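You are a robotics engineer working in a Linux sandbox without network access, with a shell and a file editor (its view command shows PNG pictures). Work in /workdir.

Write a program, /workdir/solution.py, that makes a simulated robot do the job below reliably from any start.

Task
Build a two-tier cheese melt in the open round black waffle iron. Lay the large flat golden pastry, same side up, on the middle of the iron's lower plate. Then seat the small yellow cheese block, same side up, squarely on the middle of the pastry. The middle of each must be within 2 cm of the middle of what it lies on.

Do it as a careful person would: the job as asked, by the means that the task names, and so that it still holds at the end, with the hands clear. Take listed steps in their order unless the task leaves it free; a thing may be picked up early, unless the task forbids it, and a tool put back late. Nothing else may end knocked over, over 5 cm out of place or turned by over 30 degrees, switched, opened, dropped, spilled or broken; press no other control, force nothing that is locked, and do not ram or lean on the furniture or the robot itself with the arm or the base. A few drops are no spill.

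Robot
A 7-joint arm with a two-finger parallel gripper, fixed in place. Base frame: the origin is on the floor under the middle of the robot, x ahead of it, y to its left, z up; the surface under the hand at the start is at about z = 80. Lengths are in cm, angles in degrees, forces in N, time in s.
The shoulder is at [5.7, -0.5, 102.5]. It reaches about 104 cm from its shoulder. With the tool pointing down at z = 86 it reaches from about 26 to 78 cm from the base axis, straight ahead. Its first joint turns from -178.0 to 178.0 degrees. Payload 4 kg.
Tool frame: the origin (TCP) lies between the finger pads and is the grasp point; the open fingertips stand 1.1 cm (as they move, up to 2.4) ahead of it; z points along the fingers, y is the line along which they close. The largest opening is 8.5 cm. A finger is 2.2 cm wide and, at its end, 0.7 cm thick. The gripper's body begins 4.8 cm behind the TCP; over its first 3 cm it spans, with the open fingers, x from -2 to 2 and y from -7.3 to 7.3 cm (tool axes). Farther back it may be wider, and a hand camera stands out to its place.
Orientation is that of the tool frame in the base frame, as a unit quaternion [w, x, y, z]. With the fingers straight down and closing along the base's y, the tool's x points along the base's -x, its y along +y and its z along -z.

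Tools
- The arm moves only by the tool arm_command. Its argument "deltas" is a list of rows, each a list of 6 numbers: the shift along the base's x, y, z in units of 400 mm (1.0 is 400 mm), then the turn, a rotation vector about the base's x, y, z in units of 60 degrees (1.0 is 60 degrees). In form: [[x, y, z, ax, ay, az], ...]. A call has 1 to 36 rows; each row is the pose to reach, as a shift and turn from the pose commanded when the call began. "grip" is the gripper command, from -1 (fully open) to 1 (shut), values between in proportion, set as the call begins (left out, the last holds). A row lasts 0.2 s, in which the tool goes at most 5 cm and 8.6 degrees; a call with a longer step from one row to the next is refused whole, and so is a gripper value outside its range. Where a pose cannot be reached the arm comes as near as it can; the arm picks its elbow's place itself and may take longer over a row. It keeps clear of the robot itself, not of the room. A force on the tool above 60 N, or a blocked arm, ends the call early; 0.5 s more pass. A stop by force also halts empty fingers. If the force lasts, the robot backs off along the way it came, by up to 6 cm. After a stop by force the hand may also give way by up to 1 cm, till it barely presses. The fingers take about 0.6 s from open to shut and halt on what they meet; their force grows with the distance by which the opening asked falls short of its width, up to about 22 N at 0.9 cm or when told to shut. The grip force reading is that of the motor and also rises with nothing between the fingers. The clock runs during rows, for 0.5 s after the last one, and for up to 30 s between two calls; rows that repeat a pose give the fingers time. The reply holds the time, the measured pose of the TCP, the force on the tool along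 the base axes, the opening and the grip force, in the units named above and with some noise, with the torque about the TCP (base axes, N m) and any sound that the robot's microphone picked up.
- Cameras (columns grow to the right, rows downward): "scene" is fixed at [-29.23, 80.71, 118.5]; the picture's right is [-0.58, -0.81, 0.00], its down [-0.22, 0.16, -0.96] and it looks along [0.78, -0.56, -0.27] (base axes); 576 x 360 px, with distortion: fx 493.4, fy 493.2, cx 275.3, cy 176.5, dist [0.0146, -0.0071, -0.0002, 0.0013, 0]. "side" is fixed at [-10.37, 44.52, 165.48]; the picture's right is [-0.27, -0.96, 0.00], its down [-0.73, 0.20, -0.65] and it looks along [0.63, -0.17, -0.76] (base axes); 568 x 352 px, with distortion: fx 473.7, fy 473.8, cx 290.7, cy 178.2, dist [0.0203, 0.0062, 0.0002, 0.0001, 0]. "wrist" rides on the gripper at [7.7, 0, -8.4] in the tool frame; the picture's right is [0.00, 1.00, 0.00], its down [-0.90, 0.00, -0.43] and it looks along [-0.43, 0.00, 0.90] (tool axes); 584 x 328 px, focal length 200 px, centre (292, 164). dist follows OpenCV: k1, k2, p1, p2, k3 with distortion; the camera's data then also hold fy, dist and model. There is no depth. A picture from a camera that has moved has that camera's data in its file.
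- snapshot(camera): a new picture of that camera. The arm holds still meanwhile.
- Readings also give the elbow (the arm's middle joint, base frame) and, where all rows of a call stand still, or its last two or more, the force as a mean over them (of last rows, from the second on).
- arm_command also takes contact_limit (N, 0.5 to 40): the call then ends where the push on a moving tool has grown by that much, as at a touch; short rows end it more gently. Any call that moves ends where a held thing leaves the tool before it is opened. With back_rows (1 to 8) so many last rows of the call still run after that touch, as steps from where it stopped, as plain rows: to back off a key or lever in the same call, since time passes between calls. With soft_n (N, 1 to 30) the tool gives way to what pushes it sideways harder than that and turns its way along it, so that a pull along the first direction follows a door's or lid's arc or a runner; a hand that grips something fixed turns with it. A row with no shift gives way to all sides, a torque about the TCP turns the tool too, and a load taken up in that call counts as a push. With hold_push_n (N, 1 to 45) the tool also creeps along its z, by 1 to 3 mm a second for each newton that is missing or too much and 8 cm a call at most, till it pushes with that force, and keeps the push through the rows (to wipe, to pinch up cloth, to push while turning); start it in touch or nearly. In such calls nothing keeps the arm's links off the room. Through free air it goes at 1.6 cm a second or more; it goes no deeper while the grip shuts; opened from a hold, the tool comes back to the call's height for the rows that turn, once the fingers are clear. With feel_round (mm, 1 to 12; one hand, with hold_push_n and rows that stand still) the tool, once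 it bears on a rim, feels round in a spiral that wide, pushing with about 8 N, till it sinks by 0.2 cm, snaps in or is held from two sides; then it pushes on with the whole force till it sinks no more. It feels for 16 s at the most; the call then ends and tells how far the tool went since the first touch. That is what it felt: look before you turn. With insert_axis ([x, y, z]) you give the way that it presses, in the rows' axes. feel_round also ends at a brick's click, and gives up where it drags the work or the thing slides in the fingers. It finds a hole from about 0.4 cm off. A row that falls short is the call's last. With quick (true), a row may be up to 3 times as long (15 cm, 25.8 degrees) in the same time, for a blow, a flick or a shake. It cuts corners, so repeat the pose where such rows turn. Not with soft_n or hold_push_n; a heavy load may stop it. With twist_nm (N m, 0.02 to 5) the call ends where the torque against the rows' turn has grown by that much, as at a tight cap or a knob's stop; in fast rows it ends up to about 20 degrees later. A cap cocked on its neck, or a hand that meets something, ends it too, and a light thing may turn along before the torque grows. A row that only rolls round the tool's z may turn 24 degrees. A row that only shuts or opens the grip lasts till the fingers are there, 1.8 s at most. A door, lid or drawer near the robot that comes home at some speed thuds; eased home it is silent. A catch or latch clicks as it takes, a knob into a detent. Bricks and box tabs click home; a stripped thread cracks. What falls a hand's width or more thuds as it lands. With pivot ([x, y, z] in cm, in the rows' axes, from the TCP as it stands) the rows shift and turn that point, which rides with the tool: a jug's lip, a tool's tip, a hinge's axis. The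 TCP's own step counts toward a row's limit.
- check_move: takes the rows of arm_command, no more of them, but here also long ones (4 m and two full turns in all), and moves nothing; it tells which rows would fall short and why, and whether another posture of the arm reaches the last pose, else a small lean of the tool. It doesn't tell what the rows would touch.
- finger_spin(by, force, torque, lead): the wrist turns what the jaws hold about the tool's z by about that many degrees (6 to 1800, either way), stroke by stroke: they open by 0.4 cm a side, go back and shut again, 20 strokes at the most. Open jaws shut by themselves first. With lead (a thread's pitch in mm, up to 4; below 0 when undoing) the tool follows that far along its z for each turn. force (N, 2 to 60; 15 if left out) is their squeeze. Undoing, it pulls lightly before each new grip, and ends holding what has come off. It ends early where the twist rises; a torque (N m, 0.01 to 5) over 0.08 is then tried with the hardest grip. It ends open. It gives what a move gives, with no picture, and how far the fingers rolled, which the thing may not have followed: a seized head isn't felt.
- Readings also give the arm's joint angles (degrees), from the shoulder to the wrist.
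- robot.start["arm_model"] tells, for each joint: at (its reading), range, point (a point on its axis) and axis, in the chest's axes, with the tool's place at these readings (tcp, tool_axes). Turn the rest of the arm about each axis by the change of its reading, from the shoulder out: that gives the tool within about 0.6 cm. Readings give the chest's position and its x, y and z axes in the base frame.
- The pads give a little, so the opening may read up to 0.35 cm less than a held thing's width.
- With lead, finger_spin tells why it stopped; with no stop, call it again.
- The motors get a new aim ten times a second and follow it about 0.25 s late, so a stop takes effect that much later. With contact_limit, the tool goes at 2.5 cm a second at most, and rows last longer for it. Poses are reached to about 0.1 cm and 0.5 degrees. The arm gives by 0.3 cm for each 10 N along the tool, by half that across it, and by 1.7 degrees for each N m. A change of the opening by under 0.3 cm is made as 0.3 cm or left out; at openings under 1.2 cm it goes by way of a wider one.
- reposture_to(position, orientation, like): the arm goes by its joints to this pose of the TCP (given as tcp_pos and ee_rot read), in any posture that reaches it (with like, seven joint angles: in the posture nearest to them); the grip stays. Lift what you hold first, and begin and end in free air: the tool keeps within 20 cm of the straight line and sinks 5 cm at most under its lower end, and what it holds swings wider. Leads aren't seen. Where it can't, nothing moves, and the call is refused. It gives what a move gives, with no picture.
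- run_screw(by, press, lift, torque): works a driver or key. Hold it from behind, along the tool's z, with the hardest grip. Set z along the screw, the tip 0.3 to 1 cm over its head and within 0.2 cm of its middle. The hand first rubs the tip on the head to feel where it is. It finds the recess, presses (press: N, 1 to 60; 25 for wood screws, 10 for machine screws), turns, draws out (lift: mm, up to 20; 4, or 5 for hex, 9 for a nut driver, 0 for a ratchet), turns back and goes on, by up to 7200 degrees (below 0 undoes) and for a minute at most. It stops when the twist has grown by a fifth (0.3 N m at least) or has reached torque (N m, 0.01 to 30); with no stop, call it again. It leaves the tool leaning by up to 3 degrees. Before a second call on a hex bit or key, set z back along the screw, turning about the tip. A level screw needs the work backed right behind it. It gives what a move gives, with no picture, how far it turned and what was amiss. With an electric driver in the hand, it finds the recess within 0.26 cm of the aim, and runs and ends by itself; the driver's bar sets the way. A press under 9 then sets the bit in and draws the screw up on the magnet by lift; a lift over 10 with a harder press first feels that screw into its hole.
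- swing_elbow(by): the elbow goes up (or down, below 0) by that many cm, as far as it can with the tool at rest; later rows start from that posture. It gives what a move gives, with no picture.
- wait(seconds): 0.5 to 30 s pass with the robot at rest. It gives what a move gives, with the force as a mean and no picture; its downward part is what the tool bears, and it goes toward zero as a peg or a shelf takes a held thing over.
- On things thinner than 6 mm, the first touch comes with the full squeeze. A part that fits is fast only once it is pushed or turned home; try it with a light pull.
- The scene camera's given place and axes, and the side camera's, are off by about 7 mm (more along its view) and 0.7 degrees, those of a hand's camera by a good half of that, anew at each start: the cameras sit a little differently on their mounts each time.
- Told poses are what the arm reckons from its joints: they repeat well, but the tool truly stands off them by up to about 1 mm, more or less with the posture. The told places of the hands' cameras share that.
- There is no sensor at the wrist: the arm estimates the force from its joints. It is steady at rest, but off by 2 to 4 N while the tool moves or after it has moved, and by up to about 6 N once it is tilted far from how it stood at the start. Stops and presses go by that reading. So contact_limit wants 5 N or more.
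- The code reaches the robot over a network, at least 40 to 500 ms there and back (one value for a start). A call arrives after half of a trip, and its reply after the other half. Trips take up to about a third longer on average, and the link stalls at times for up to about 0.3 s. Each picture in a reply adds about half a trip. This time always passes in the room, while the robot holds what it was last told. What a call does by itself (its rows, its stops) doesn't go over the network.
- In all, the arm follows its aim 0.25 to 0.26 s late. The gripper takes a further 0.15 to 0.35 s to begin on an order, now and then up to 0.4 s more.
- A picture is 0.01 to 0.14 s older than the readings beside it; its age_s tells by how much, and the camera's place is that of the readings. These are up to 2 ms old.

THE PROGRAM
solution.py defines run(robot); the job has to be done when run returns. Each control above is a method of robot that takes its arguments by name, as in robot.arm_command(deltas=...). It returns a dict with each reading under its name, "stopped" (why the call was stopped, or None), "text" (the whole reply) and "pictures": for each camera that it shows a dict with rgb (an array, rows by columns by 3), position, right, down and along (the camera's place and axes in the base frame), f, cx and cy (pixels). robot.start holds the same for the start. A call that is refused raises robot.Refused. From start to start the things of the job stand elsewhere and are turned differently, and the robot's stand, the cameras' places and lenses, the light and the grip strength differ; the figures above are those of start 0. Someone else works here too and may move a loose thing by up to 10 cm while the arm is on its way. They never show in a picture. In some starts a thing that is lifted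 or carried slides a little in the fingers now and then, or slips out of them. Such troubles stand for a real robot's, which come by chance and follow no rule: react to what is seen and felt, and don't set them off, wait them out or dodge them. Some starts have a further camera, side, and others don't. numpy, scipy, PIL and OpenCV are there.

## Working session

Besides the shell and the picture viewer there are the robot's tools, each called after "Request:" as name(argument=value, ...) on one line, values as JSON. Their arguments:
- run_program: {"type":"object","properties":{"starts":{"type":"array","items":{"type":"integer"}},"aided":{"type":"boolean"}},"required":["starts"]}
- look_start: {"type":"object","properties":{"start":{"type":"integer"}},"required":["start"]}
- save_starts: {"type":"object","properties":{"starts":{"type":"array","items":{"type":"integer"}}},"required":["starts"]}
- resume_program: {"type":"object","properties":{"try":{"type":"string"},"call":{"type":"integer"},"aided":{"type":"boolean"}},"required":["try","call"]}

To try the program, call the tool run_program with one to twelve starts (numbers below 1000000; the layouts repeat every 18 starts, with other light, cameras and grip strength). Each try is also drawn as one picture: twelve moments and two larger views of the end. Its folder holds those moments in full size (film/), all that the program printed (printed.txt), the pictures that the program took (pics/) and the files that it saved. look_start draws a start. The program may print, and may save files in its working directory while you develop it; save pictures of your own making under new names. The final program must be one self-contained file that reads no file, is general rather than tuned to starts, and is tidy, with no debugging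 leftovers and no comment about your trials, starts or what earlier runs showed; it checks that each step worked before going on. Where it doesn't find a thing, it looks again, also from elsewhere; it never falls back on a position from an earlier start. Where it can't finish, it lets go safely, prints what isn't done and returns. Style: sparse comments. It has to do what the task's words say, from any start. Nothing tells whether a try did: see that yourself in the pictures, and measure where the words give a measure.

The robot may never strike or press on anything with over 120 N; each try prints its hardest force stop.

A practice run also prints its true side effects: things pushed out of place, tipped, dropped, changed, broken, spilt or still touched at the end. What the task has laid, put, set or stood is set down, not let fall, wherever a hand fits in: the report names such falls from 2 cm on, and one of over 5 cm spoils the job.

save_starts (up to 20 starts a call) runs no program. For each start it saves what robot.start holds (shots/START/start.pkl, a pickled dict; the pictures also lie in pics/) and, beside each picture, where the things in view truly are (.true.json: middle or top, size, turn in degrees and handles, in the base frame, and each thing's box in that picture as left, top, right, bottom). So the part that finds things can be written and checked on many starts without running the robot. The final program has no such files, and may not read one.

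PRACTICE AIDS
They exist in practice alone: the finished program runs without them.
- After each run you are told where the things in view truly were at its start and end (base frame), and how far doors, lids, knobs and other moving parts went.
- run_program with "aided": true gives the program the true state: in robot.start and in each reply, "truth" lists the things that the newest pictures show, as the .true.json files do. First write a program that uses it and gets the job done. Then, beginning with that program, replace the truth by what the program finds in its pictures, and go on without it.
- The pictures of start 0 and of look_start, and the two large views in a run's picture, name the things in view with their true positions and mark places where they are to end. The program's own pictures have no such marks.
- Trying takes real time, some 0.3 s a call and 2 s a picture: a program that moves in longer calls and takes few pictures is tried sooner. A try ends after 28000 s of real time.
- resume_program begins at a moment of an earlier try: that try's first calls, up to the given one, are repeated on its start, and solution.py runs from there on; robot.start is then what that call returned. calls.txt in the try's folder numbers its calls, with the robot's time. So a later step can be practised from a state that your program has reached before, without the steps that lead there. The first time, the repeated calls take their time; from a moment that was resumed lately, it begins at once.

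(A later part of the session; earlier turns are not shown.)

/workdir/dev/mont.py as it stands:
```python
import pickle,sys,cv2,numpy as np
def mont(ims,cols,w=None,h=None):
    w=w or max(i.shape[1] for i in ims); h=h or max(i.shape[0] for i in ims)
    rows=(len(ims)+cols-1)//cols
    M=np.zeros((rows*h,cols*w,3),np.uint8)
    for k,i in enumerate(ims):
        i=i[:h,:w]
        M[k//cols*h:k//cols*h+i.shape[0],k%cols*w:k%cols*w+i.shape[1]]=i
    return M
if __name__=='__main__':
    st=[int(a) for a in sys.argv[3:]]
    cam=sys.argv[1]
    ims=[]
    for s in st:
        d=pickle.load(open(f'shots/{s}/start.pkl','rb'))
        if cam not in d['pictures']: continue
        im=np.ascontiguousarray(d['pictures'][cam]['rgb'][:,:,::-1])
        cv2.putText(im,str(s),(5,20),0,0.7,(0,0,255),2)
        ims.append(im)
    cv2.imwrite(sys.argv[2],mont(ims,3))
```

View /workdir/dev/a.png

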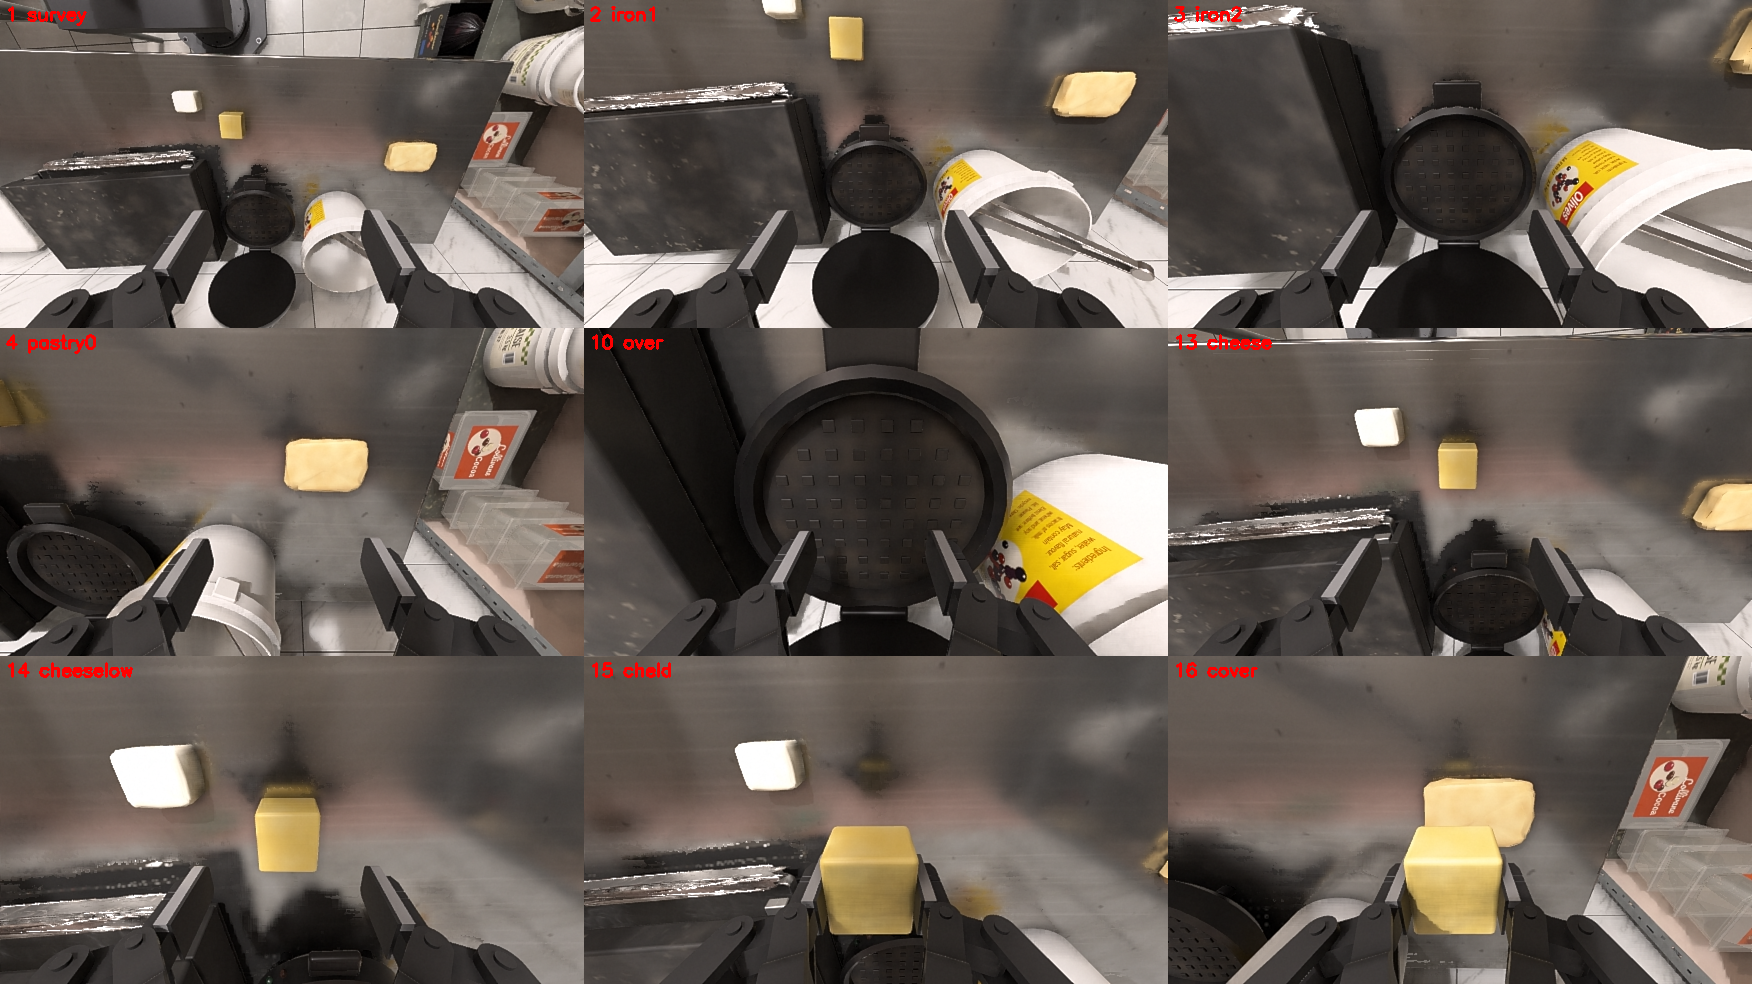

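View /workdir/dev/b.png

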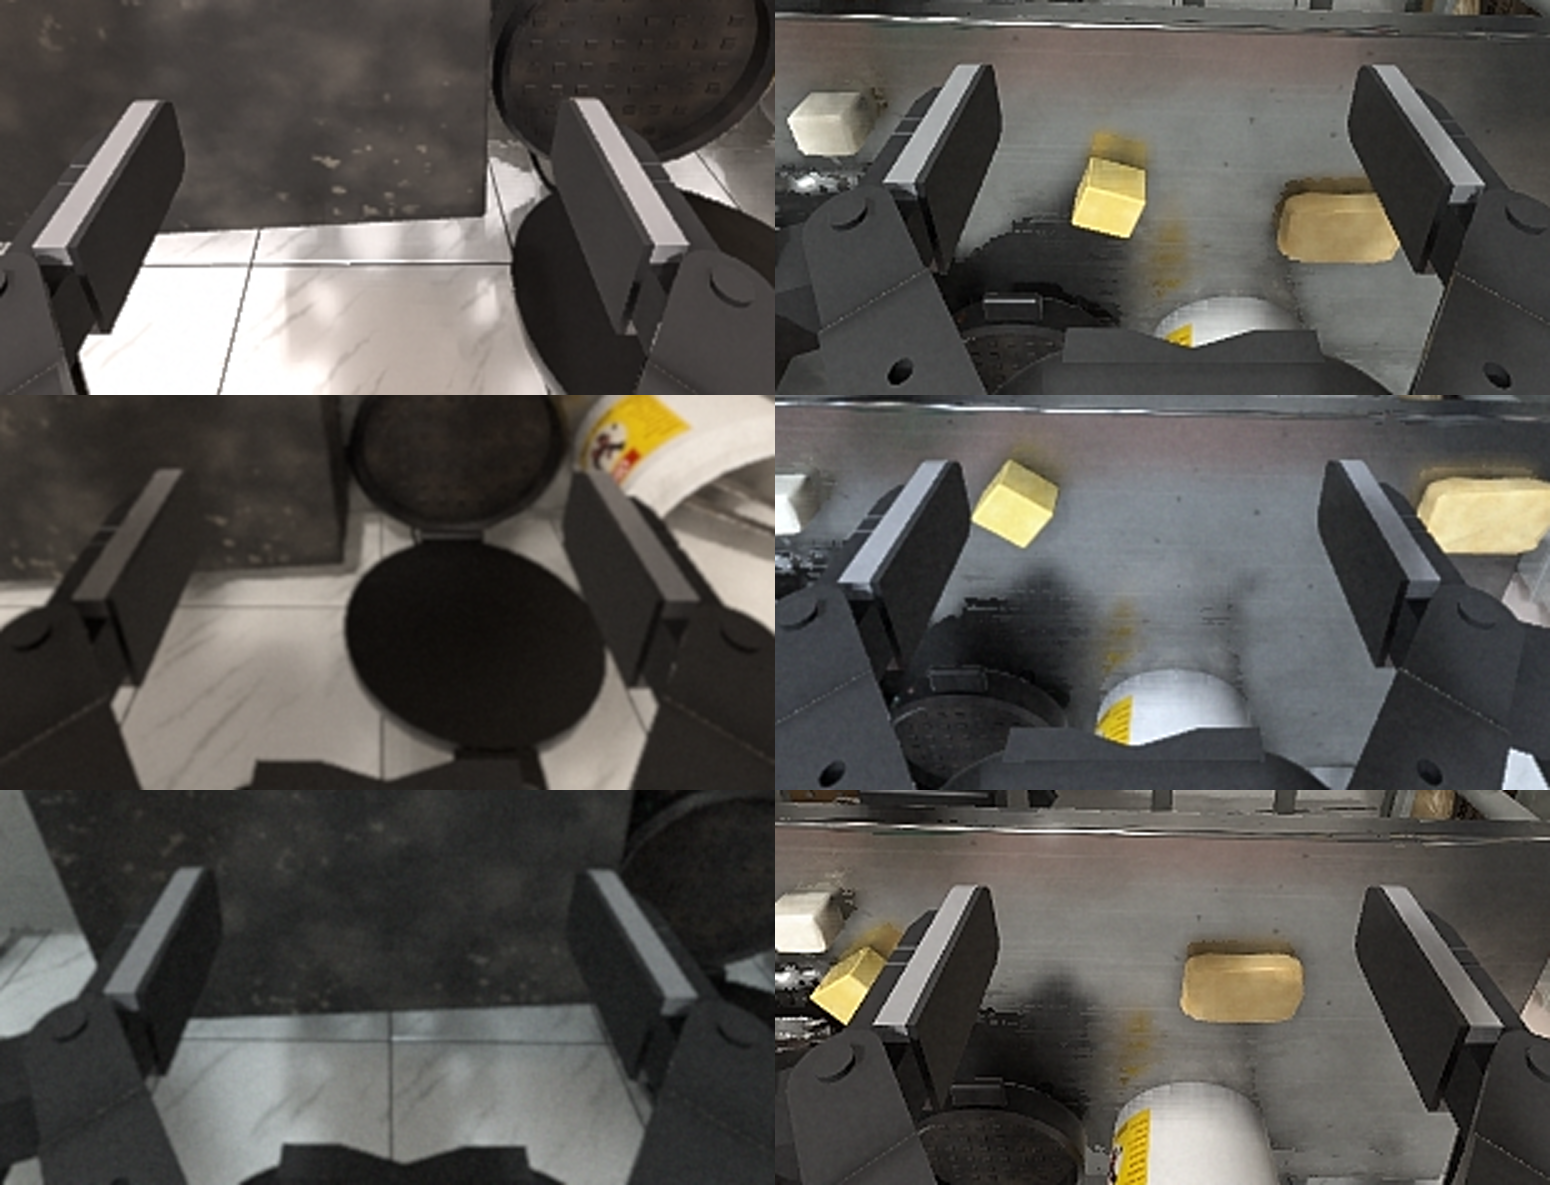

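```bash
cd /workdir; cat > dev/cal.py <<'E'
import pickle,numpy as np,cv2,sys,time
from scipy.spatial.transform import Rotation as Rot
from scipy.ndimage import map_coordinates, gaussian_filter
from scipy.optimize import minimize
sys.path.insert(0,'/workdir/dev')
from mont import mont
C0=np.array([7.68,0,-8.45]); AX=np.array([[0,1,0],[-.9025,0,-.4307],[-.4307,0,.9025]])
def proj(P,t):
    q=(P[None]-(C0+t)[:,None])@AX.T
    return q[...,:2]/q[...,2:]*200.1+[292,164]
def pts(y0,y1,z0,z1,x,e=0.09):
    I=[];O=[]
    for s in(-1,1):
        for z in np.linspace(z0+.25,z1-.25,12):
            I+=[[x,s*(y0+e),z],[x,s*(y1-e),z]];O+=[[x,s*(y0-e),z],[x,s*(y1+e),z]]
        for y in np.linspace(y0+.15,y1-.15,4):
            I+=[[x,s*y,z0+1.5*e],[x,s*y,z1-1.5*e]];O+=[[x,s*y,z0-1.5*e],[x,s*y,z1+1.5*e]]
    return np.array(I),np.array(O)
def score(g,t,I,O):
    f=lambda P:map_coordinates(g,np.moveaxis(proj(P,t)[...,::-1],-1,0),order=1,mode='nearest')
    return np.tanh((f(I)-f(O))/0.35).mean(1)
def cal(g,geo):
    I,O=pts(*geo)
    a=np.arange(-1.4,1.41,.1); T=np.stack(np.meshgrid(a,a,a),-1).reshape(-1,3)
    s=score(g,T,I,O); t=T[s.argmax()]
    for st in(.04,.015):
        a=np.arange(-3,4)*st; T=t+np.stack(np.meshgrid(a,a,a),-1).reshape(-1,3); s=score(g,T,I,O); t=T[s.argmax()]
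    return t,s.max()
if __name__=='__main__':
    geo=[4.3,4.95,-2.6,1.1,1.1]
    G=[];R=[]
    for s in range(36):
        rgb=pickle.load(open(f'shots/{s}/start.pkl','rb'))['pictures']['wrist']['rgb'];R.append(rgb)
        G.append(np.log(gaussian_filter(rgb.mean(2),.6)+8))
    for it in range(3):
        res=[cal(g,geo) for g in G]
        T=np.array([r[0] for r in res]); print(geo,T.mean(0),T.std(0),np.mean([r[1] for r in res]),np.min([r[1] for r in res]))
        def c(v):
            I,O=pts(*v[:4],1.1); return -np.mean([score(g,(t+v[4:])[None],I,O)[0] for g,t in zip(G,T)])
        x0=np.r_[geo[:4],0,0,0]
        v=minimize(c,x0,method='Nelder-Mead',options=dict(initial_simplex=np.vstack([x0,x0+.08*np.eye(7)]),maxfev=500)).x; print(v); geo=[*np.round(v[:4],2),1.1]
    for s,r in enumerate(res): print(s,np.round(r[0],2),round(r[1],2))
    ims=[]
    for s in (0,3,5,9,12,16):
        im=cv2.resize(R[s][170:290,140:450,::-1],None,fx=2.5,fy=2.5,interpolation=cv2.INTER_CUBIC)
        y0,y1,z0,z1,x=geo
        for k in(-1,1):
            uv=proj(np.array([[x,k*y0,z0],[x,k*y1,z0],[x,k*y1,z1],[x,k*y0,z1]]),res[s][0][None])[0]
            cv2.polylines(im,[np.int32(((uv-[140,170]+.5)*2.5-.5)*16)],True,(0,0,255),1,cv2.LINE_AA,4)
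        ims.append(im)
    cv2.imwrite('dev/b.png',mont(ims,2))
E
time python3 dev/cal.py
```

```text
[4.3, 4.95, -2.6, 1.1, 1.1] [ 0.02069444 -0.0825      0.13916667] [0.26951642 0.25842068 0.42975849] 0.9160890180133799 0.810543610359693
[ 4.22009393  4.76517649 -2.33574219  1.04352501 -0.22148436  0.00921798
  0.38560455]
[np.float64(4.22), np.float64(4.77), np.float64(-2.34), np.float64(1.04), 1.1] [-0.19638889 -0.07472222  0.51888889] [0.26015383 0.25302049 0.41301249] 0.9575467043494297 0.845725616273971
[ 4.11849980e+00  4.64854795e+00 -2.48896956e+00  7.99271356e-01
 -1.58767939e-01  1.96835238e-03 -1.46768133e-02]
[np.float64(4.12), np.float64(4.65), np.float64(-2.49), np.float64(0.8), 1.1] [-0.35486111 -0.07291667  0.50472222] [0.25267867 0.24590077 0.40054467] 0.9586154270713979 0.8478249988060325
[ 3.99822389e+00  4.51412801e+00 -2.45947065e+00  7.34880430e-01
 -1.79261596e-01  2.23940599e-03  1.87744009e-01]
0 [-0.22  0.28  1.23] 0.99
1 [-0.12 -0.05  0.3 ] 0.99
2 [-0.54 -0.21  0.78] 0.86
3 [-0.51 -0.44  0.42] 0.98
4 [-1.04 -0.37  1.2 ] 0.95
5 [-0.48 -0.04  0.65] 0.87
6 [-0.31 -0.47  0.29] 0.96
7 [-0.33  0.16 -0.06] 0.94
8 [-0.61  0.    0.62] 0.99
9 [-0.51  0.26  0.44] 0.96
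10 [-0.74  0.1   0.43] 0.96
11 [-0.24 -0.26  0.01] 0.94
12 [-0.17 -0.3   0.48] 0.99
13 [ 0.1  -0.1   0.82] 0.99
14 [-0.57  0.14  0.83] 0.98
15 [-0.47  0.1   0.69] 0.99
16 [-0.11 -0.47  0.98] 0.97
17 [-0.52 -0.07  1.24] 0.96
18 [ 0.06 -0.42  0.24] 0.96
19 [-0.4   0.03  0.27] 0.99
20 [-0.14 -0.21  0.15] 0.97
21 [-0.39 -0.14 -0.05] 0.99
22 [-0.44 -0.1   0.82] 0.94
23 [ 0.12 -0.56 -0.09] 0.96
24 [-0.61 -0.07  0.53] 0.97
25 [-0.01  0.02  0.16] 0.93
26 [-0.46  0.5   0.14] 0.95
27 [-0.61 -0.32  0.7 ] 0.95
28 [-0.11  0.06  0.04] 0.93
29 [-0.46  0.1   1.13] 0.98
30 [-0.3   0.06  0.28] 0.99
31 [-0.25  0.08  0.44] 0.95
32 [-0.1   0.3  -0.04] 0.99
33 [-0.3  -0.22  1.24] 0.99
34 [-0.16 -0.11  0.19] 0.85
35 [-0.72  0.2   0.77] 0.99
real	0m24.456s
user	0m22.586s
sys	0m1.672s
```

View /workdir/dev/b.png

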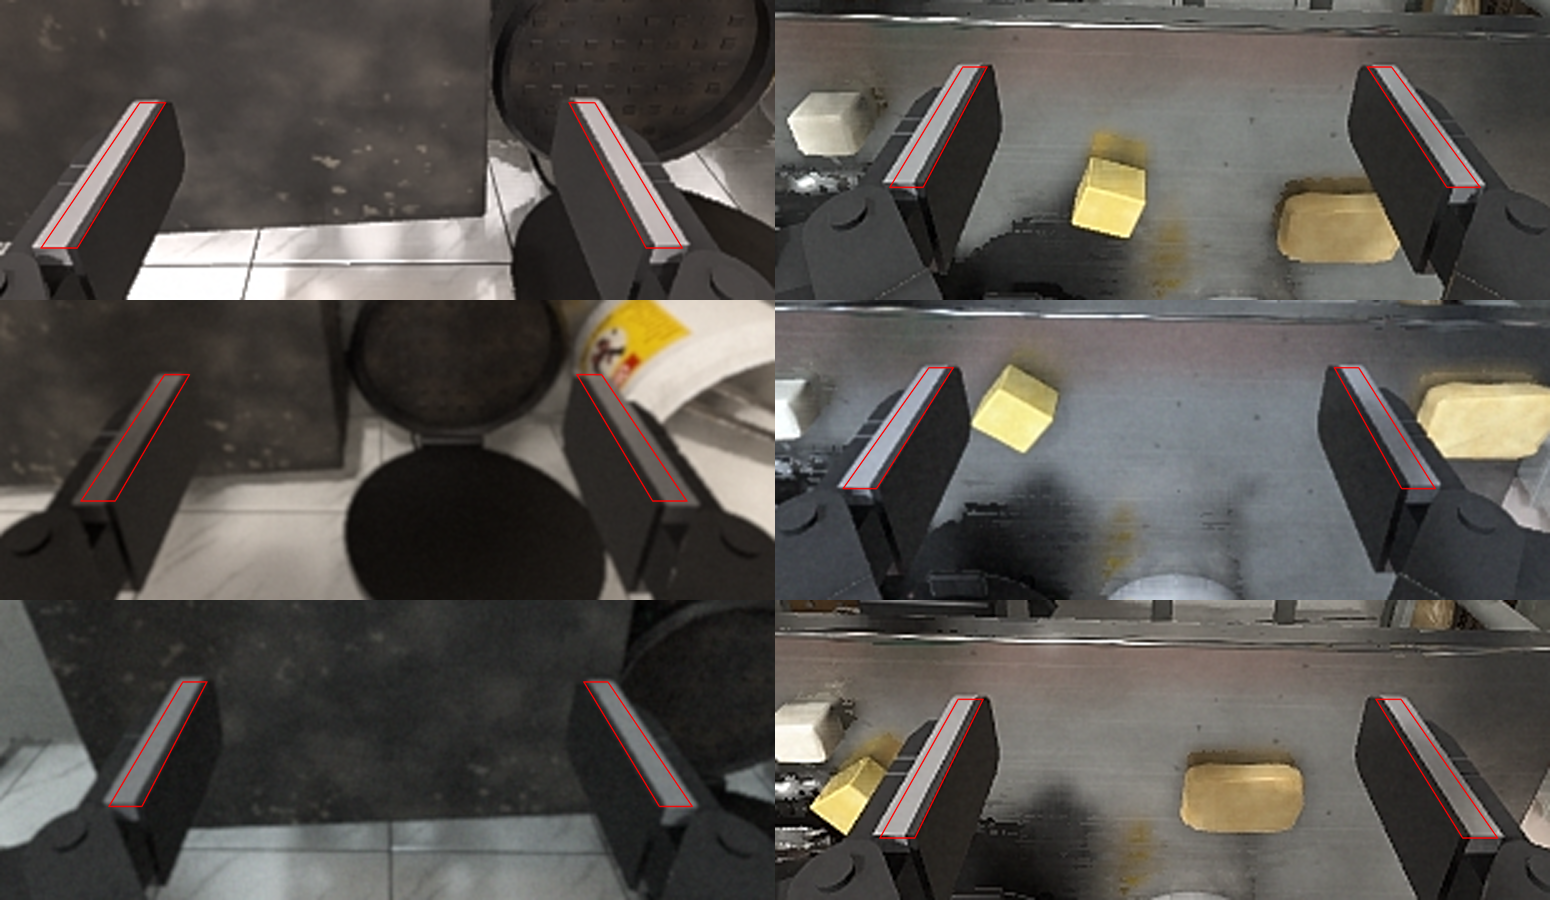

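```bash
cd /workdir; cat > solution.py <<'E'
import pickle
import numpy as np
from scipy.spatial.transform import Rotation as Rot

DOWN = Rot.from_quat([0, 1, 0, 0])
SH = np.array([6, 0, 102.5])
LOG = []

def tool(yaw, lean=0):
    return Rot.from_euler('z', yaw, degrees=True) * Rot.from_euler('y', lean, degrees=True) * DOWN
def zax(yaw, lean): return tool(yaw, lean).apply([0, 0, 1])
def reach(p, yaw, lean): return np.linalg.norm(p - 30.95 * zax(yaw, lean) - SH)

class A:
    def __init__(s, robot):
        s.r = robot; s.last = robot.start; s.T = {}; s.note(robot.start, 'start'); s.ang = np.zeros(2)
    def note(s, r, tag):
        if 'tcp_pos' not in r:
            r = {**s.last, **r}
        else:
            print(tag, r['time'], r['tcp_pos'], 'F', r['contact_force'], 'open', r['opening'], r['grasp_force'], r['stopped'] or '', r['joint angles'], [l for l in r['text'].split('\n')[9:] if not l.startswith(('chest', 'joints allow', 'elbow', 'stopped'))])
        s.last = {k: v for k, v in r.items() if k != 'pictures'}
        for t in r.get('truth') or []: s.T[t['name']] = t
        if r.get('pictures'):
            LOG.append((tag, {k: v for k, v in r.items()}))
        return r
    def pose(s):
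        q = s.last['ee_rot']
        return np.array(s.last['tcp_pos']), Rot.from_quat([*q[1:], q[0]])
    def move(s, pts, step=4.0, tag='move', **kw):
        p, a = s.pose()[0], s.ang; path = []
        for q, *b in pts:
            q = np.array(q, float); b = np.array(b, float)
            n = int(max(1, np.ceil(np.linalg.norm(q - p) / step), np.ceil(np.linalg.norm(b - a) / 7)))
            path += [(p + (q - p) * i / n, a + (b - a) * i / n) for i in range(1, n + 1)]
            p, a = q, b
        s.ang = a
        for k in range(0, len(path), 36):
            p0, R0 = s.pose()
            rows = [[*((p - p0) / 40), *(np.degrees((tool(*a) * R0.inv()).as_rotvec()) / 60)] for p, a in path[k:k + 36]]
            r = s.note(s.r.arm_command(deltas=np.array(rows).tolist(), **kw), tag)
            if r['stopped']: return False
        return True
    def grip(s, w):
        return s.note(s.r.arm_command(deltas=[[0] * 6] * 2, grip=float(np.clip(1 - 2 * w / 8.5, -1, 1))), f'grip {w:.2f}')
    def snap(s, tag, cam='wrist'):
        r = s.note(s.r.snapshot(camera=cam), tag)
        print('   ', tag, [(t['name'][:8], t['centre'], t['yaw'], t['tilt']) for t in r['truth'] if t['name'] in ('cheese pastry', 'yellow cheese block')])

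def run(robot):
    try: go(robot)
    finally: pickle.dump(LOG, open('log.pkl', 'wb'))

def squeeze(a, w):
    ask = w + 0.3
    while ask > w - 1.5:
        r = a.grip(ask)
        if r['grasp_force'] > 2.5: return True
        ask -= 0.32
    return False

def go(robot):
    a = A(robot)
    a.move([([33, 35, 117], 0, 0)]); a.snap('survey')
    P = np.array(a.T['waffle iron plate']['top'])
    a.move([(P + [-10, 0, 22], 0, 0)]); a.snap('iron')
    for name, tag, w, h, dz in (('cheese pastry', 'p', 7, 2.2, 0.9), ('yellow cheese block', 'c', 4.5, 3.5, 1.1)):
        for attempt in range(4):
            t = a.T[name]; c = np.array(t['centre'])
            az = np.degrees(np.arctan2(c[1], c[0] - 6))
            yaw = (t['yaw'] - az + 190) % 180 + az - 190
            for lean in (0, 30, 38, 46):
                g = c + [0, 0, dz + (0.3 if lean else 0)]
                if max(reach(g, yaw, lean), reach(g - 11 * zax(yaw, lean), yaw, lean), reach(g + [0, 0, 5], yaw, lean)) < 72.3: break
            z = zax(yaw, lean)
            if attempt == 0 and tag == 'p':
                a.move([(P + [-24, 0, 22], 0, 0), (np.r_[(g - 11 * z)[:2], 100] if lean == 0 else g - 20 * z, yaw, lean), (g - 11 * z, yaw, lean)])
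            else:
                a.move([([P[0] - 22, P[1], 98], *a.ang), (g - 11 * z, yaw, lean)])
            a.snap(tag + 'look')
            if np.linalg.norm(np.array(a.T[name]['centre']) - c) > 0.3: continue
            a.move([(g - 5 * z, yaw, lean)], step=2.5); a.snap(tag + 'near')
            if np.linalg.norm(np.array(a.T[name]['centre']) - c) > 0.3: continue
            a.move([(g, yaw, lean)], step=1, contact_limit=7); a.snap(tag + 'in')
            if not squeeze(a, w):
                a.grip(8.5); continue
            ok = a.move([(g + [0, 0, 4.5], yaw, lean)], step=1.5); a.snap(tag + 'held')
            py = -180 if lean else 0
            goal = P + [0, 0, h / 2] if tag == 'p' else np.array(a.T['cheese pastry']['centre']) + [0, 0, 1.1 + h / 2]
            goal = goal + (g - c)
            if ok:
                ok = a.move([([min(g[0], P[0] - 22), g[1], g[2] + 4.5], yaw, lean), ([P[0] - 22, P[1], g[2] + 4.5], py, lean), ([P[0] - 20, P[1], goal[2] + 3], py, lean)], step=3); a.snap(tag + 'front')
            if ok:
                ok = a.move([(goal + [0, 0, 3], py, lean)], step=2.5); a.snap(tag + 'over')
            if ok:
                a.move([(goal + [0, 0, 0.1], py, lean)], step=0.4, contact_limit=5); a.snap(tag + 'down')
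            a.grip(8.5)
            z = zax(*a.ang); p = a.pose()[0]
            a.move([(p - 10 * z, *a.ang)], step=2.5); a.snap(tag + 'placed')
            if ok: break
    a.move([(P + [-10, 0, 18], 0, 0)]); a.snap('end')
E
```

```text
(no output)
```

Request:
run_program(starts=[0,12,4,10], aided=true)

```text
start 0: the program ran to its end; ended at 65 s after 48 calls; force stops 0; side effects: none; picture: runs/005_start0/film.png
truly, at the start (base frame, cm): cheese pastry middle [42.9, 62.6, 81.1], turned -90.0 degrees; waffle iron plate top [58.5, 26.5, 84.1], turned -90.0 degrees; yellow cheese block middle [34.9, 22.7, 81.7], turned -2.0 degrees; party grill middle [56.5, -4.0, 84.6], turned -86.0 degrees; grill tray middle [52.2, -4.1, 82.2], slid to 0.0 (shut 0.0, open 19.0); waffle iron lid middle [67.9, 26.5, 95.5], turned to 84.0 degrees (shut 0.0, open 84.0); white cheese piece middle [30.0, 14.0, 81.5], turned -90.0 degrees; waffle iron middle [57.9, 26.5, 83.0], turned -90.0 degrees; olive tongs arm middle [59.7, 48.5, 88.8], turned to -0.0 degrees (shut 0.0, open 7.0); olives pail middle [61.0, 46.8, 87.5], turned -28.0 degrees
truly, at the end (base frame, cm): cheese pastry middle [58.6, 26.4, 85.2], turned -180.0 degrees; waffle iron plate top [58.5, 26.5, 84.1], turned -90.0 degrees; yellow cheese block middle [58.7, 26.3, 87.9], turned 0.0 degrees; waffle iron lid middle [67.9, 26.5, 95.5], turned to 84.0 degrees (shut 0.0, open 84.0); waffle iron middle [57.9, 26.5, 83.0], turned -90.0 degrees; olive tongs arm middle [59.7, 48.5, 88.8], turned to -0.0 degrees (shut 0.0, open 7.0); olives pail middle [61.0, 46.8, 87.5], turned -28.0 degrees; olive tongs middle [61.6, 50.4, 90.7], turned -85.0 degrees; white cheese piece middle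 [30.0, 14.0, 81.5], turned -90.0 degrees; party grill middle [56.5, -4.0, 84.6], turned -86.0 degrees; grill tray middle [52.2, -4.1, 82.2], slid to 0.0 (shut 0.0, open 19.0)
truly, parts that move: grill tray slides from 0 (shut) to 190 (open) mm: 0 at the start, 0 to 0 on the way, 0 at the end; waffle iron lid turns from 0 (shut) to 84 (open) degrees: 84 at the start, 84 to 84 on the way, 84 at the end; olive tongs arm turns from 0 (shut) to 7 (open) degrees: -0 at the start, -0 to -0 on the way, -0 at the end
 -3.2, 28.0, -31.8] []
    pplaced [('cheese p', [58.6, 26.4, 85.2], -180.0, 0), ('yellow c', [34.9, 22.7, 81.7], -2.0, 0)]
move 41.8 [34.96, 22.79, 93.83] F [-0.6, 2.0, 1.0] open 8.52 0.1  [25.5, 16.2, -15.4, 109.8, 4.9, 54.4, 135.2] []
    clook [('cheese p', [58.6, 26.4, 85.2], -180.0, 0), ('yellow c', [34.9, 22.7, 81.7], -2.0, 0)]
move 43.2 [34.93, 22.67, 87.72] F [0.0, 1.6, 2.0] open 8.52 0.0  [28.9, 22.1, -12.1, 115.3, 7.1, 43.3, 132.7] []
    cnear [('cheese p', [58.6, 26.4, 85.2], -180.0, 0), ('yellow c', [34.9, 22.7, 81.7], -2.0, 0)]
move 46.0 [34.88, 22.69, 82.81] F [0.2, 1.2, 2.4] open 8.52 0.1  [29.4, 28.0, -11.3, 118.5, 9.1, 34.5, 131.1] []
    cin [('cheese p', [58.6, 26.4, 85.2], -180.0, 0), ('yellow c', [34.9, 22.7, 81.7], -2.0, 0)]
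grip 4.80 47.9 [34.89, 22.69, 82.85] F [0.0, 1.4, 2.2] open 4.83 0.0  [29.2, 27.8, -11.4, 119.0, 9.1, 33.7, 131.2] []
grip 4.48 49.4 [34.88, 22.69, 82.84] F [0.2, 1.3, 2.1] open 4.53 0.1  [29.2, 27.8, -11.4, 119.0, 9.1, 33.7, 131.2] []
grip 4.16 50.9 [34.88, 22.69, 82.85] F [0.1, 1.4, 2.4] open 4.47 6.7  [29.2, 27.8, -11.4, 119.0, 9.1, 33.7, 131.2] []
move 52.2 [34.88, 22.71, 87.32] F [0.0, 0.6, -0.1] open 4.47 6.8  [27.6, 22.7, -13.4, 115.5, 7.3, 42.7, 132.1] []
    cheld [('cheese p', [58.6, 26.4, 85.2], -180.0, 0), ('yellow c', [34.9, 22.7, 86.2], -3.0, 0)]
move 54.0 [38.5, 26.5, 92.14] F [-0.7, 0.7, -0.3] open 4.47 7.1  [29.3, 23.7, -13.5, 102.1, 6.8, 55.1, 134.6] []
    cfront [('cheese p', [58.6, 26.4, 85.2], -180.0, 0), ('yellow c', [38.5, 26.5, 91.0], 0.0, 1)]
move 56.8 [58.63, 26.42, 92.16] F [-0.1, 0.9, 0.7] open 4.47 6.6  [21.1, 44.3, -11.1, 64.4, 8.0, 72.0, 148.2] []
    cover [('cheese p', [58.6, 26.4, 85.2], -180.0, 0), ('yellow c', [58.6, 26.4, 91.0], 0.0, 0)]
move 59.2 [58.62, 26.34, 89.23] F [0.2, 1.1, 2.0] open 4.47 7.2  [20.9, 45.8, -11.2, 67.1, 8.5, 67.9, 147.9] []
    cdown [('cheese p', [58.6, 26.4, 85.2], -180.0, 0), ('yellow c', [58.7, 26.4, 88.1], 0.0, 0)]
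grip 8.50 61.1 [58.65, 26.39, 89.21] F [-0.2, 1.2, 2.4] open 8.49 0.0  [20.9, 45.9, -11.4, 67.0, 8.6, 67.9, 148.2] []
move 62.5 [58.59, 26.37, 99.25] F [-0.2, 0.5, -0.4] open 8.49 0.0  [21.9, 41.6, -10.8, 56.1, 7.5, 82.8, 148.9] []
    cplaced [('cheese p', [58.6, 26.4, 85.2], -180.0, 0), ('yellow c', [58.7, 26.3, 87.9], 0.0, 3)]
move 64.7 [48.6, 26.57, 102.09] F [-0.3, 0.4, 1.2] open 8.49 0.0  [23.9, 28.5, -13.4, 74.2, 6.6, 78.2, 142.8] []
    end [('cheese p', [58.6, 26.4, 85.2], -180.0, 0), ('yellow c', [58.7, 26.3, 87.9], 0.0, 3)]

start 12: the program crashed; ended at 24 s after 21 calls; force stops 0; side effects: cheese pastry was let fall 2 cm into its place; picture: runs/005_start12/film.png
truly, at the start (base frame, cm): cheese pastry middle [45.4, 74.8, 81.1], turned -90.0 degrees; waffle iron plate top [63.5, 31.5, 84.1], turned -90.0 degrees; yellow cheese block middle [35.6, 41.7, 81.7], turned 145.0 degrees; party grill middle [61.5, 1.0, 84.6], turned -86.0 degrees; grill tray middle [57.2, 0.9, 82.2], slid to 0.0 (shut 0.0, open 19.0); white cheese piece middle [35.0, 19.0, 81.5], turned -90.0 degrees; waffle iron lid middle [72.9, 31.5, 95.5], turned to 84.0 degrees (shut 0.0, open 84.0); waffle iron middle [62.9, 31.5, 83.0], turned -90.0 degrees
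truly, at the end (base frame, cm): cheese pastry middle [45.4, 75.0, 81.1], turned -88.0 degrees; waffle iron plate top [63.5, 31.5, 84.1], turned -90.0 degrees; yellow cheese block middle [35.6, 41.7, 81.7], turned 145.0 degrees; olive tongs arm middle [64.7, 53.5, 88.8], turned to -0.0 degrees (shut 0.0, open 7.0); olive tongs middle [66.6, 55.4, 90.7], turned -85.0 degrees; olives pail middle [66.0, 51.8, 87.5], turned -28.0 degrees; glass plate middle [43.0, 112.0, 96.7], turned -90.0 degrees; mince toast middle [43.0, 112.0, 97.8], turned -20.0 degrees; baking tray middle [53.5, 112.5, 96.2], turned 0.0 degrees; pail handle middle [32.4, 111.5, 75.2], turned to -0.0 degrees (shut 0.0, open 234.0); tongs middle [62.2, 112.9, 97.5], turned -20.0 degrees; food box middle [62.8, 113.5, 98.9], turned 0.0 degrees
truly, parts that move: grill tray slides from 0 (shut) to 190 (open) mm: 0 at the start, 0 to 0 on the way, 0 at the end; waffle iron lid turns from 0 (shut) to 84 (open) degrees: 84 at the start, 84 to 84 on the way, 84 at the end; olive tongs arm turns from 0 (shut) to 7 (open) degrees: -0 at the start, -0 to -0 on the way, -0 at the end; pail handle turns from 0 (shut) to 234 (open) degrees: -0 at the start, -0 to -0 on the way, -0 at the end
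9.1, -34.2, 35.1, 17.6, 54.4, 29.6] []
    pnear [('cheese p', [45.4, 74.8, 81.1], -90.0, 0), ('yellow c', [35.6, 41.7, 81.7], 145.0, 0)]
move 13.3 [45.42, 74.77, 82.33] F [-3.2, -2.5, -1.4] open 8.51 0.1  [50.3, 75.8, -33.5, 26.2, 17.6, 55.6, 31.0] []
    pin [('cheese p', [45.4, 74.8, 81.1], -90.0, 0), ('yellow c', [35.6, 41.7, 81.7], 145.0, 0)]
grip 7.30 14.8 [45.42, 74.75, 82.29] F [-3.3, -2.4, -1.3] open 7.31 0.1  [50.3, 75.9, -33.5, 26.2, 17.6, 55.5, 31.0] []
grip 6.98 16.2 [45.42, 74.75, 82.29] F [-3.3, -2.5, -1.5] open 7.03 0.0  [50.3, 75.9, -33.5, 26.2, 17.6, 55.5, 31.0] []
grip 6.66 17.2 [45.44, 74.74, 82.34] F [-3.1, -2.5, -1.0] open 6.55 1.7  [50.3, 75.8, -33.5, 26.3, 17.6, 55.5, 31.0] []
grip 6.34 18.2 [45.4, 74.71, 82.37] F [-2.7, -2.8, -0.3] open 6.19 2.3  [50.3, 75.8, -33.5, 26.3, 17.6, 55.5, 31.0] []
grip 6.02 19.5 [45.41, 74.71, 82.36] F [-2.3, -2.4, 0.6] open 6.13 3.1  [50.2, 75.7, -33.5, 26.5, 17.6, 55.4, 31.0] []
move 21.2 [45.36, 74.85, 86.77] F [-2.1, -1.9, -2.4] open 5.85 0.0  [51.2, 73.8, -33.5, 22.0, 17.0, 61.1, 31.4] []
    pheld [('cheese p', [45.4, 75.0, 81.2], -88.0, 1), ('yellow c', [35.6, 41.7, 81.7], 145.0, 0)]
move 22.0 [43.99, 74.76, 86.77] F [-2.4, -1.5, -0.2] open 6.05 0.0 stopped in row 1: the held thing left the tool; the commanded pose is now the measured one [51.2, 71.8, -32.8, 27.1, 17.3, 58.4, 28.6] []
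    pfront [('cheese p', [45.4, 75.0, 81.1], -88.0, 0), ('yellow c', [35.6, 41.7, 81.7], 145.0, 0)]
grip 8.50 23.5 [43.98, 74.78, 86.72] F [-1.7, 1.3, -1.8] open 8.51 0.0  [51.2, 71.9, -32.8, 26.9, 17.2, 58.5, 28.8] []
Traceback (most recent call last):
  File "solution.py", line 51, in run
    try: go(robot)
         ~~^^^^^^^
  File "solution.py", line 99, in go
    a.move([(p - 10 * z, *a.ang)], step=2.5); a.snap(tag + 'placed')
    ~~~~~~^^^^^^^^^^^^^^^^^^^^^^^^^^^^^^^^^^
  File "solution.py", line 41, in move
    r = s.note(s.r.arm_command(deltas=np.array(rows).tolist(), **kw), tag)
               ~~~~~~~~~~~~~~~^^^^^^^^^^^^^^^^^^^^^^^^^^^^^^^^^^^^^^
Refused: row 1 steps farther than a row can; nothing moved

start 4: the program ran to its end; ended at 91 s after 63 calls; force stops 0; side effects: none; picture: runs/005_start4/film.png
truly, at the start (base frame, cm): cheese pastry middle [46.5, 38.7, 81.1], turned -90.0 degrees; waffle iron plate top [68.5, 21.5, 84.1], turned -90.0 degrees; yellow cheese block middle [37.7, 16.4, 81.7], turned -179.0 degrees; white cheese piece middle [40.0, 9.0, 81.5], turned -90.0 degrees
truly, at the end (base frame, cm): cheese pastry middle [68.5, 21.7, 85.2], turned 1.0 degrees; waffle iron plate top [68.5, 21.5, 84.1], turned -90.0 degrees; yellow cheese block middle [68.6, 21.8, 87.9], turned 180.0 degrees; waffle iron lid middle [77.9, 21.5, 95.5], turned to 84.0 degrees (shut 0.0, open 84.0); waffle iron middle [67.9, 21.5, 83.0], turned -90.0 degrees; olive tongs arm middle [69.7, 43.5, 88.8], turned to -0.0 degrees (shut 0.0, open 7.0); olives pail middle [71.0, 41.8, 87.5], turned -28.0 degrees; olive tongs middle [71.6, 45.4, 90.7], turned -85.0 degrees; white cheese piece middle [40.0, 8.9, 81.5], turned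 -90.0 degrees; party grill middle [66.5, -9.0, 84.6], turned -86.0 degrees; grill tray middle [62.2, -9.1, 82.2], slid to 0.0 (shut 0.0, open 19.0)
truly, parts that move: waffle iron lid turns from 0 (shut) to 84 (open) degrees: 84 at the start, 84 to 84 on the way, 84 at the end; olive tongs arm turns from 0 (shut) to 7 (open) degrees: -0 at the start, -0 to -0 on the way, -0 at the end; grill tray slides from 0 (shut) to 190 (open) mm: 0 at the start, 0 to 0 on the way, 0 at the end
55.7, -4.4, 32.5, 3.7, 91.8, 160.0] []
    pplaced [('cheese p', [68.5, 21.7, 85.2], 1.0, 0), ('yellow c', [37.7, 16.4, 81.7], -179.0, 0)]
move 63.5 [37.78, 16.39, 93.75] F [0.9, -0.7, 0.1] open 8.53 0.0  [22.3, 14.4, -5.9, 111.9, 1.7, 53.7, 151.9] []
    clook [('cheese p', [68.5, 21.7, 85.2], 1.0, 0), ('yellow c', [37.7, 16.4, 81.7], -179.0, 0)]
move 65.5 [37.65, 16.44, 87.73] F [1.2, -0.9, 0.7] open 8.53 0.1  [22.4, 20.6, -6.1, 117.3, 3.1, 42.5, 150.4] []
    cnear [('cheese p', [68.5, 21.7, 85.2], 1.0, 0), ('yellow c', [37.7, 16.4, 81.7], -179.0, 0)]
move 68.9 [37.68, 16.4, 82.88] F [0.3, -1.1, 1.3] open 8.53 0.0  [23.9, 26.5, -4.3, 120.6, 3.6, 33.2, 150.1] []
    cin [('cheese p', [68.5, 21.7, 85.2], 1.0, 0), ('yellow c', [37.7, 16.4, 81.7], -179.0, 0)]
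grip 4.80 71.3 [37.68, 16.4, 82.89] F [1.0, -1.6, 0.8] open 4.83 0.0  [23.7, 26.5, -4.5, 120.6, 3.6, 33.1, 150.5] []
grip 4.48 73.0 [37.68, 16.4, 82.89] F [1.0, -1.8, 0.8] open 4.51 0.2  [23.7, 26.5, -4.5, 120.6, 3.6, 33.1, 150.5] []
grip 4.16 74.3 [37.68, 16.4, 82.89] F [1.0, -1.6, 1.0] open 4.48 9.9  [23.8, 26.5, -4.5, 120.6, 3.7, 33.2, 150.4] []
move 75.8 [37.66, 16.36, 87.31] F [0.4, -2.1, -0.3] open 4.48 9.5  [22.3, 20.7, -5.9, 118.2, 2.9, 40.8, 150.8] []
    cheld [('cheese p', [68.5, 21.7, 85.2], 1.0, 0), ('yellow c', [37.7, 16.4, 86.1], -179.0, 1)]
move 78.5 [48.53, 21.49, 92.15] F [1.2, -0.4, -0.7] open 4.48 9.7  [23.4, 29.7, -4.9, 91.1, 2.7, 59.6, 151.3] []
    cfront [('cheese p', [68.5, 21.7, 85.2], 1.0, 0), ('yellow c', [48.6, 21.5, 91.0], -180.0, 0)]
move 81.5 [68.55, 21.69, 92.14] F [0.4, -2.0, -0.6] open 4.48 9.8  [17.9, 56.5, -3.6, 38.4, 2.9, 85.4, 159.7] []
    cover [('cheese p', [68.5, 21.7, 85.2], 1.0, 0), ('yellow c', [68.6, 21.7, 91.0], 180.0, 0)]
move 84.5 [68.53, 21.73, 89.26] F [0.1, -1.0, -0.4] open 4.48 9.4  [18.1, 56.9, -3.6, 43.0, 3.5, 80.1, 159.2] []
    cdown [('cheese p', [68.5, 21.7, 85.2], 1.0, 0), ('yellow c', [68.6, 21.8, 88.1], 180.0, 0)]
grip 8.50 86.7 [68.54, 21.74, 89.25] F [0.2, -1.0, 0.3] open 8.53 0.0  [18.1, 56.8, -3.6, 43.1, 3.5, 80.0, 159.2] []
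move 88.5 [68.45, 21.73, 99.18] F [0.4, -1.5, 0.6] open 8.53 0.0  [18.0, 56.0, -4.6, 26.7, 3.5, 97.1, 160.3] []
    cplaced [('cheese p', [68.5, 21.7, 85.2], 1.0, 0), ('yellow c', [68.6, 21.8, 87.9], 180.0, 3)]
move 90.6 [58.47, 21.48, 102.19] F [1.1, -0.6, 0.9] open 8.53 0.0  [20.4, 37.4, -3.8, 57.8, 2.3, 85.0, 156.2] []
    end [('cheese p', [68.5, 21.7, 85.2], 1.0, 0), ('yellow c', [68.6, 21.8, 87.9], 180.0, 3)]

start 10: the program crashed; ended at 29 s after 21 calls; force stops 0; side effects: cheese pastry was let fall 4 cm into its place; picture: runs/005_start10/film.png
truly, at the start (base frame, cm): cheese pastry middle [52.2, 61.6, 81.1], turned -90.0 degrees; waffle iron plate top [63.5, 21.5, 84.1], turned -90.0 degrees; yellow cheese block middle [34.4, 28.0, 81.7], turned -97.0 degrees; white cheese piece middle [35.0, 9.0, 81.5], turned -90.0 degrees
truly, at the end (base frame, cm): cheese pastry middle [52.6, 63.6, 81.1], turned -96.0 degrees; waffle iron plate top [63.5, 21.5, 84.1], turned -90.0 degrees; yellow cheese block middle [34.4, 28.0, 81.7], turned -97.0 degrees; olive tongs middle [66.6, 45.4, 90.7], turned -85.0 degrees; olive tongs arm middle [64.7, 43.5, 88.8], turned to -0.0 degrees (shut 0.0, open 7.0); olives pail middle [66.0, 41.8, 87.5], turned -28.0 degrees; waffle iron middle [62.9, 21.5, 83.0], turned -90.0 degrees
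truly, parts that move: olive tongs arm turns from 0 (shut) to 7 (open) degrees: -0 at the start, -0 to -0 on the way, -0 at the end; waffle iron lid turns from 0 (shut) to 84 (open) degrees: 84 at the start, 84 to 84 on the way, 84 at the end; grill tray slides from 0 (shut) to 190 (open) mm: 0 at the start, 0 to 0 on the way, 0 at the end
en 8.5 0.0  [47.8, 55.8, 10.7, 58.3, -40.0, 51.5, 68.3] []
    pnear [('cheese p', [52.2, 61.6, 81.1], -90.0, 0), ('yellow c', [34.4, 28.0, 81.7], -97.0, 0)]
move 16.2 [52.22, 61.57, 82.25] F [-0.8, -0.4, 0.2] open 8.5 0.2  [48.6, 61.4, 9.8, 54.3, -40.2, 49.0, 67.5] []
    pin [('cheese p', [52.2, 61.6, 81.1], -90.0, 0), ('yellow c', [34.4, 28.0, 81.7], -97.0, 0)]
grip 7.30 18.1 [52.21, 61.58, 82.27] F [-0.1, 0.0, -0.3] open 7.33 0.0  [48.7, 61.3, 9.9, 54.7, -40.3, 48.6, 67.1] []
grip 6.98 19.7 [52.21, 61.58, 82.26] F [-0.1, 0.0, -0.4] open 7.06 0.0  [48.7, 61.3, 9.9, 54.7, -40.3, 48.6, 67.1] []
grip 6.66 20.9 [52.23, 61.56, 82.3] F [0.1, -0.1, 0.1] open 6.55 2.0  [48.7, 61.2, 9.9, 54.7, -40.3, 48.6, 67.1] []
grip 6.34 22.3 [52.26, 61.54, 82.35] F [0.4, -0.8, -0.1] open 6.4 1.7  [48.7, 61.2, 9.9, 54.8, -40.3, 48.5, 67.1] []
grip 6.02 23.8 [52.26, 61.54, 82.33] F [0.6, -0.8, -0.4] open 6.16 2.8  [48.7, 61.2, 9.8, 54.9, -40.3, 48.4, 67.2] []
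move 25.2 [52.13, 61.63, 86.74] F [0.5, 0.3, -0.4] open 6.12 0.4  [48.9, 58.3, 10.7, 52.5, -38.3, 53.2, 64.1] []
    pheld [('cheese p', [52.6, 63.6, 81.1], -96.0, 0), ('yellow c', [34.4, 28.0, 81.7], -97.0, 0)]
move 26.6 [50.31, 61.56, 86.83] F [1.4, -0.2, -1.1] open 6.04 0.0 stopped in row 1: the held thing left the tool; the commanded pose is now the measured one [50.8, 56.2, 11.5, 57.3, -40.0, 50.7, 65.4] []
    pfront [('cheese p', [52.6, 63.6, 81.1], -96.0, 0), ('yellow c', [34.4, 28.0, 81.7], -97.0, 0)]
grip 8.50 28.5 [50.29, 61.57, 86.84] F [0.6, 0.6, 0.3] open 8.5 0.0  [50.7, 56.3, 11.5, 57.2, -39.9, 50.9, 65.3] []
Traceback (most recent call last):
  File "solution.py", line 51, in run
    try: go(robot)
         ~~^^^^^^^
  File "solution.py", line 99, in go
    a.move([(p - 10 * z, *a.ang)], step=2.5); a.snap(tag + 'placed')
    ~~~~~~^^^^^^^^^^^^^^^^^^^^^^^^^^^^^^^^^^
  File "solution.py", line 41, in move
    r = s.note(s.r.arm_command(deltas=np.array(rows).tolist(), **kw), tag)
               ~~~~~~~~~~~~~~~^^^^^^^^^^^^^^^^^^^^^^^^^^^^^^^^^^^^^^
Refused: row 1 steps farther than a row can; nothing moved
```

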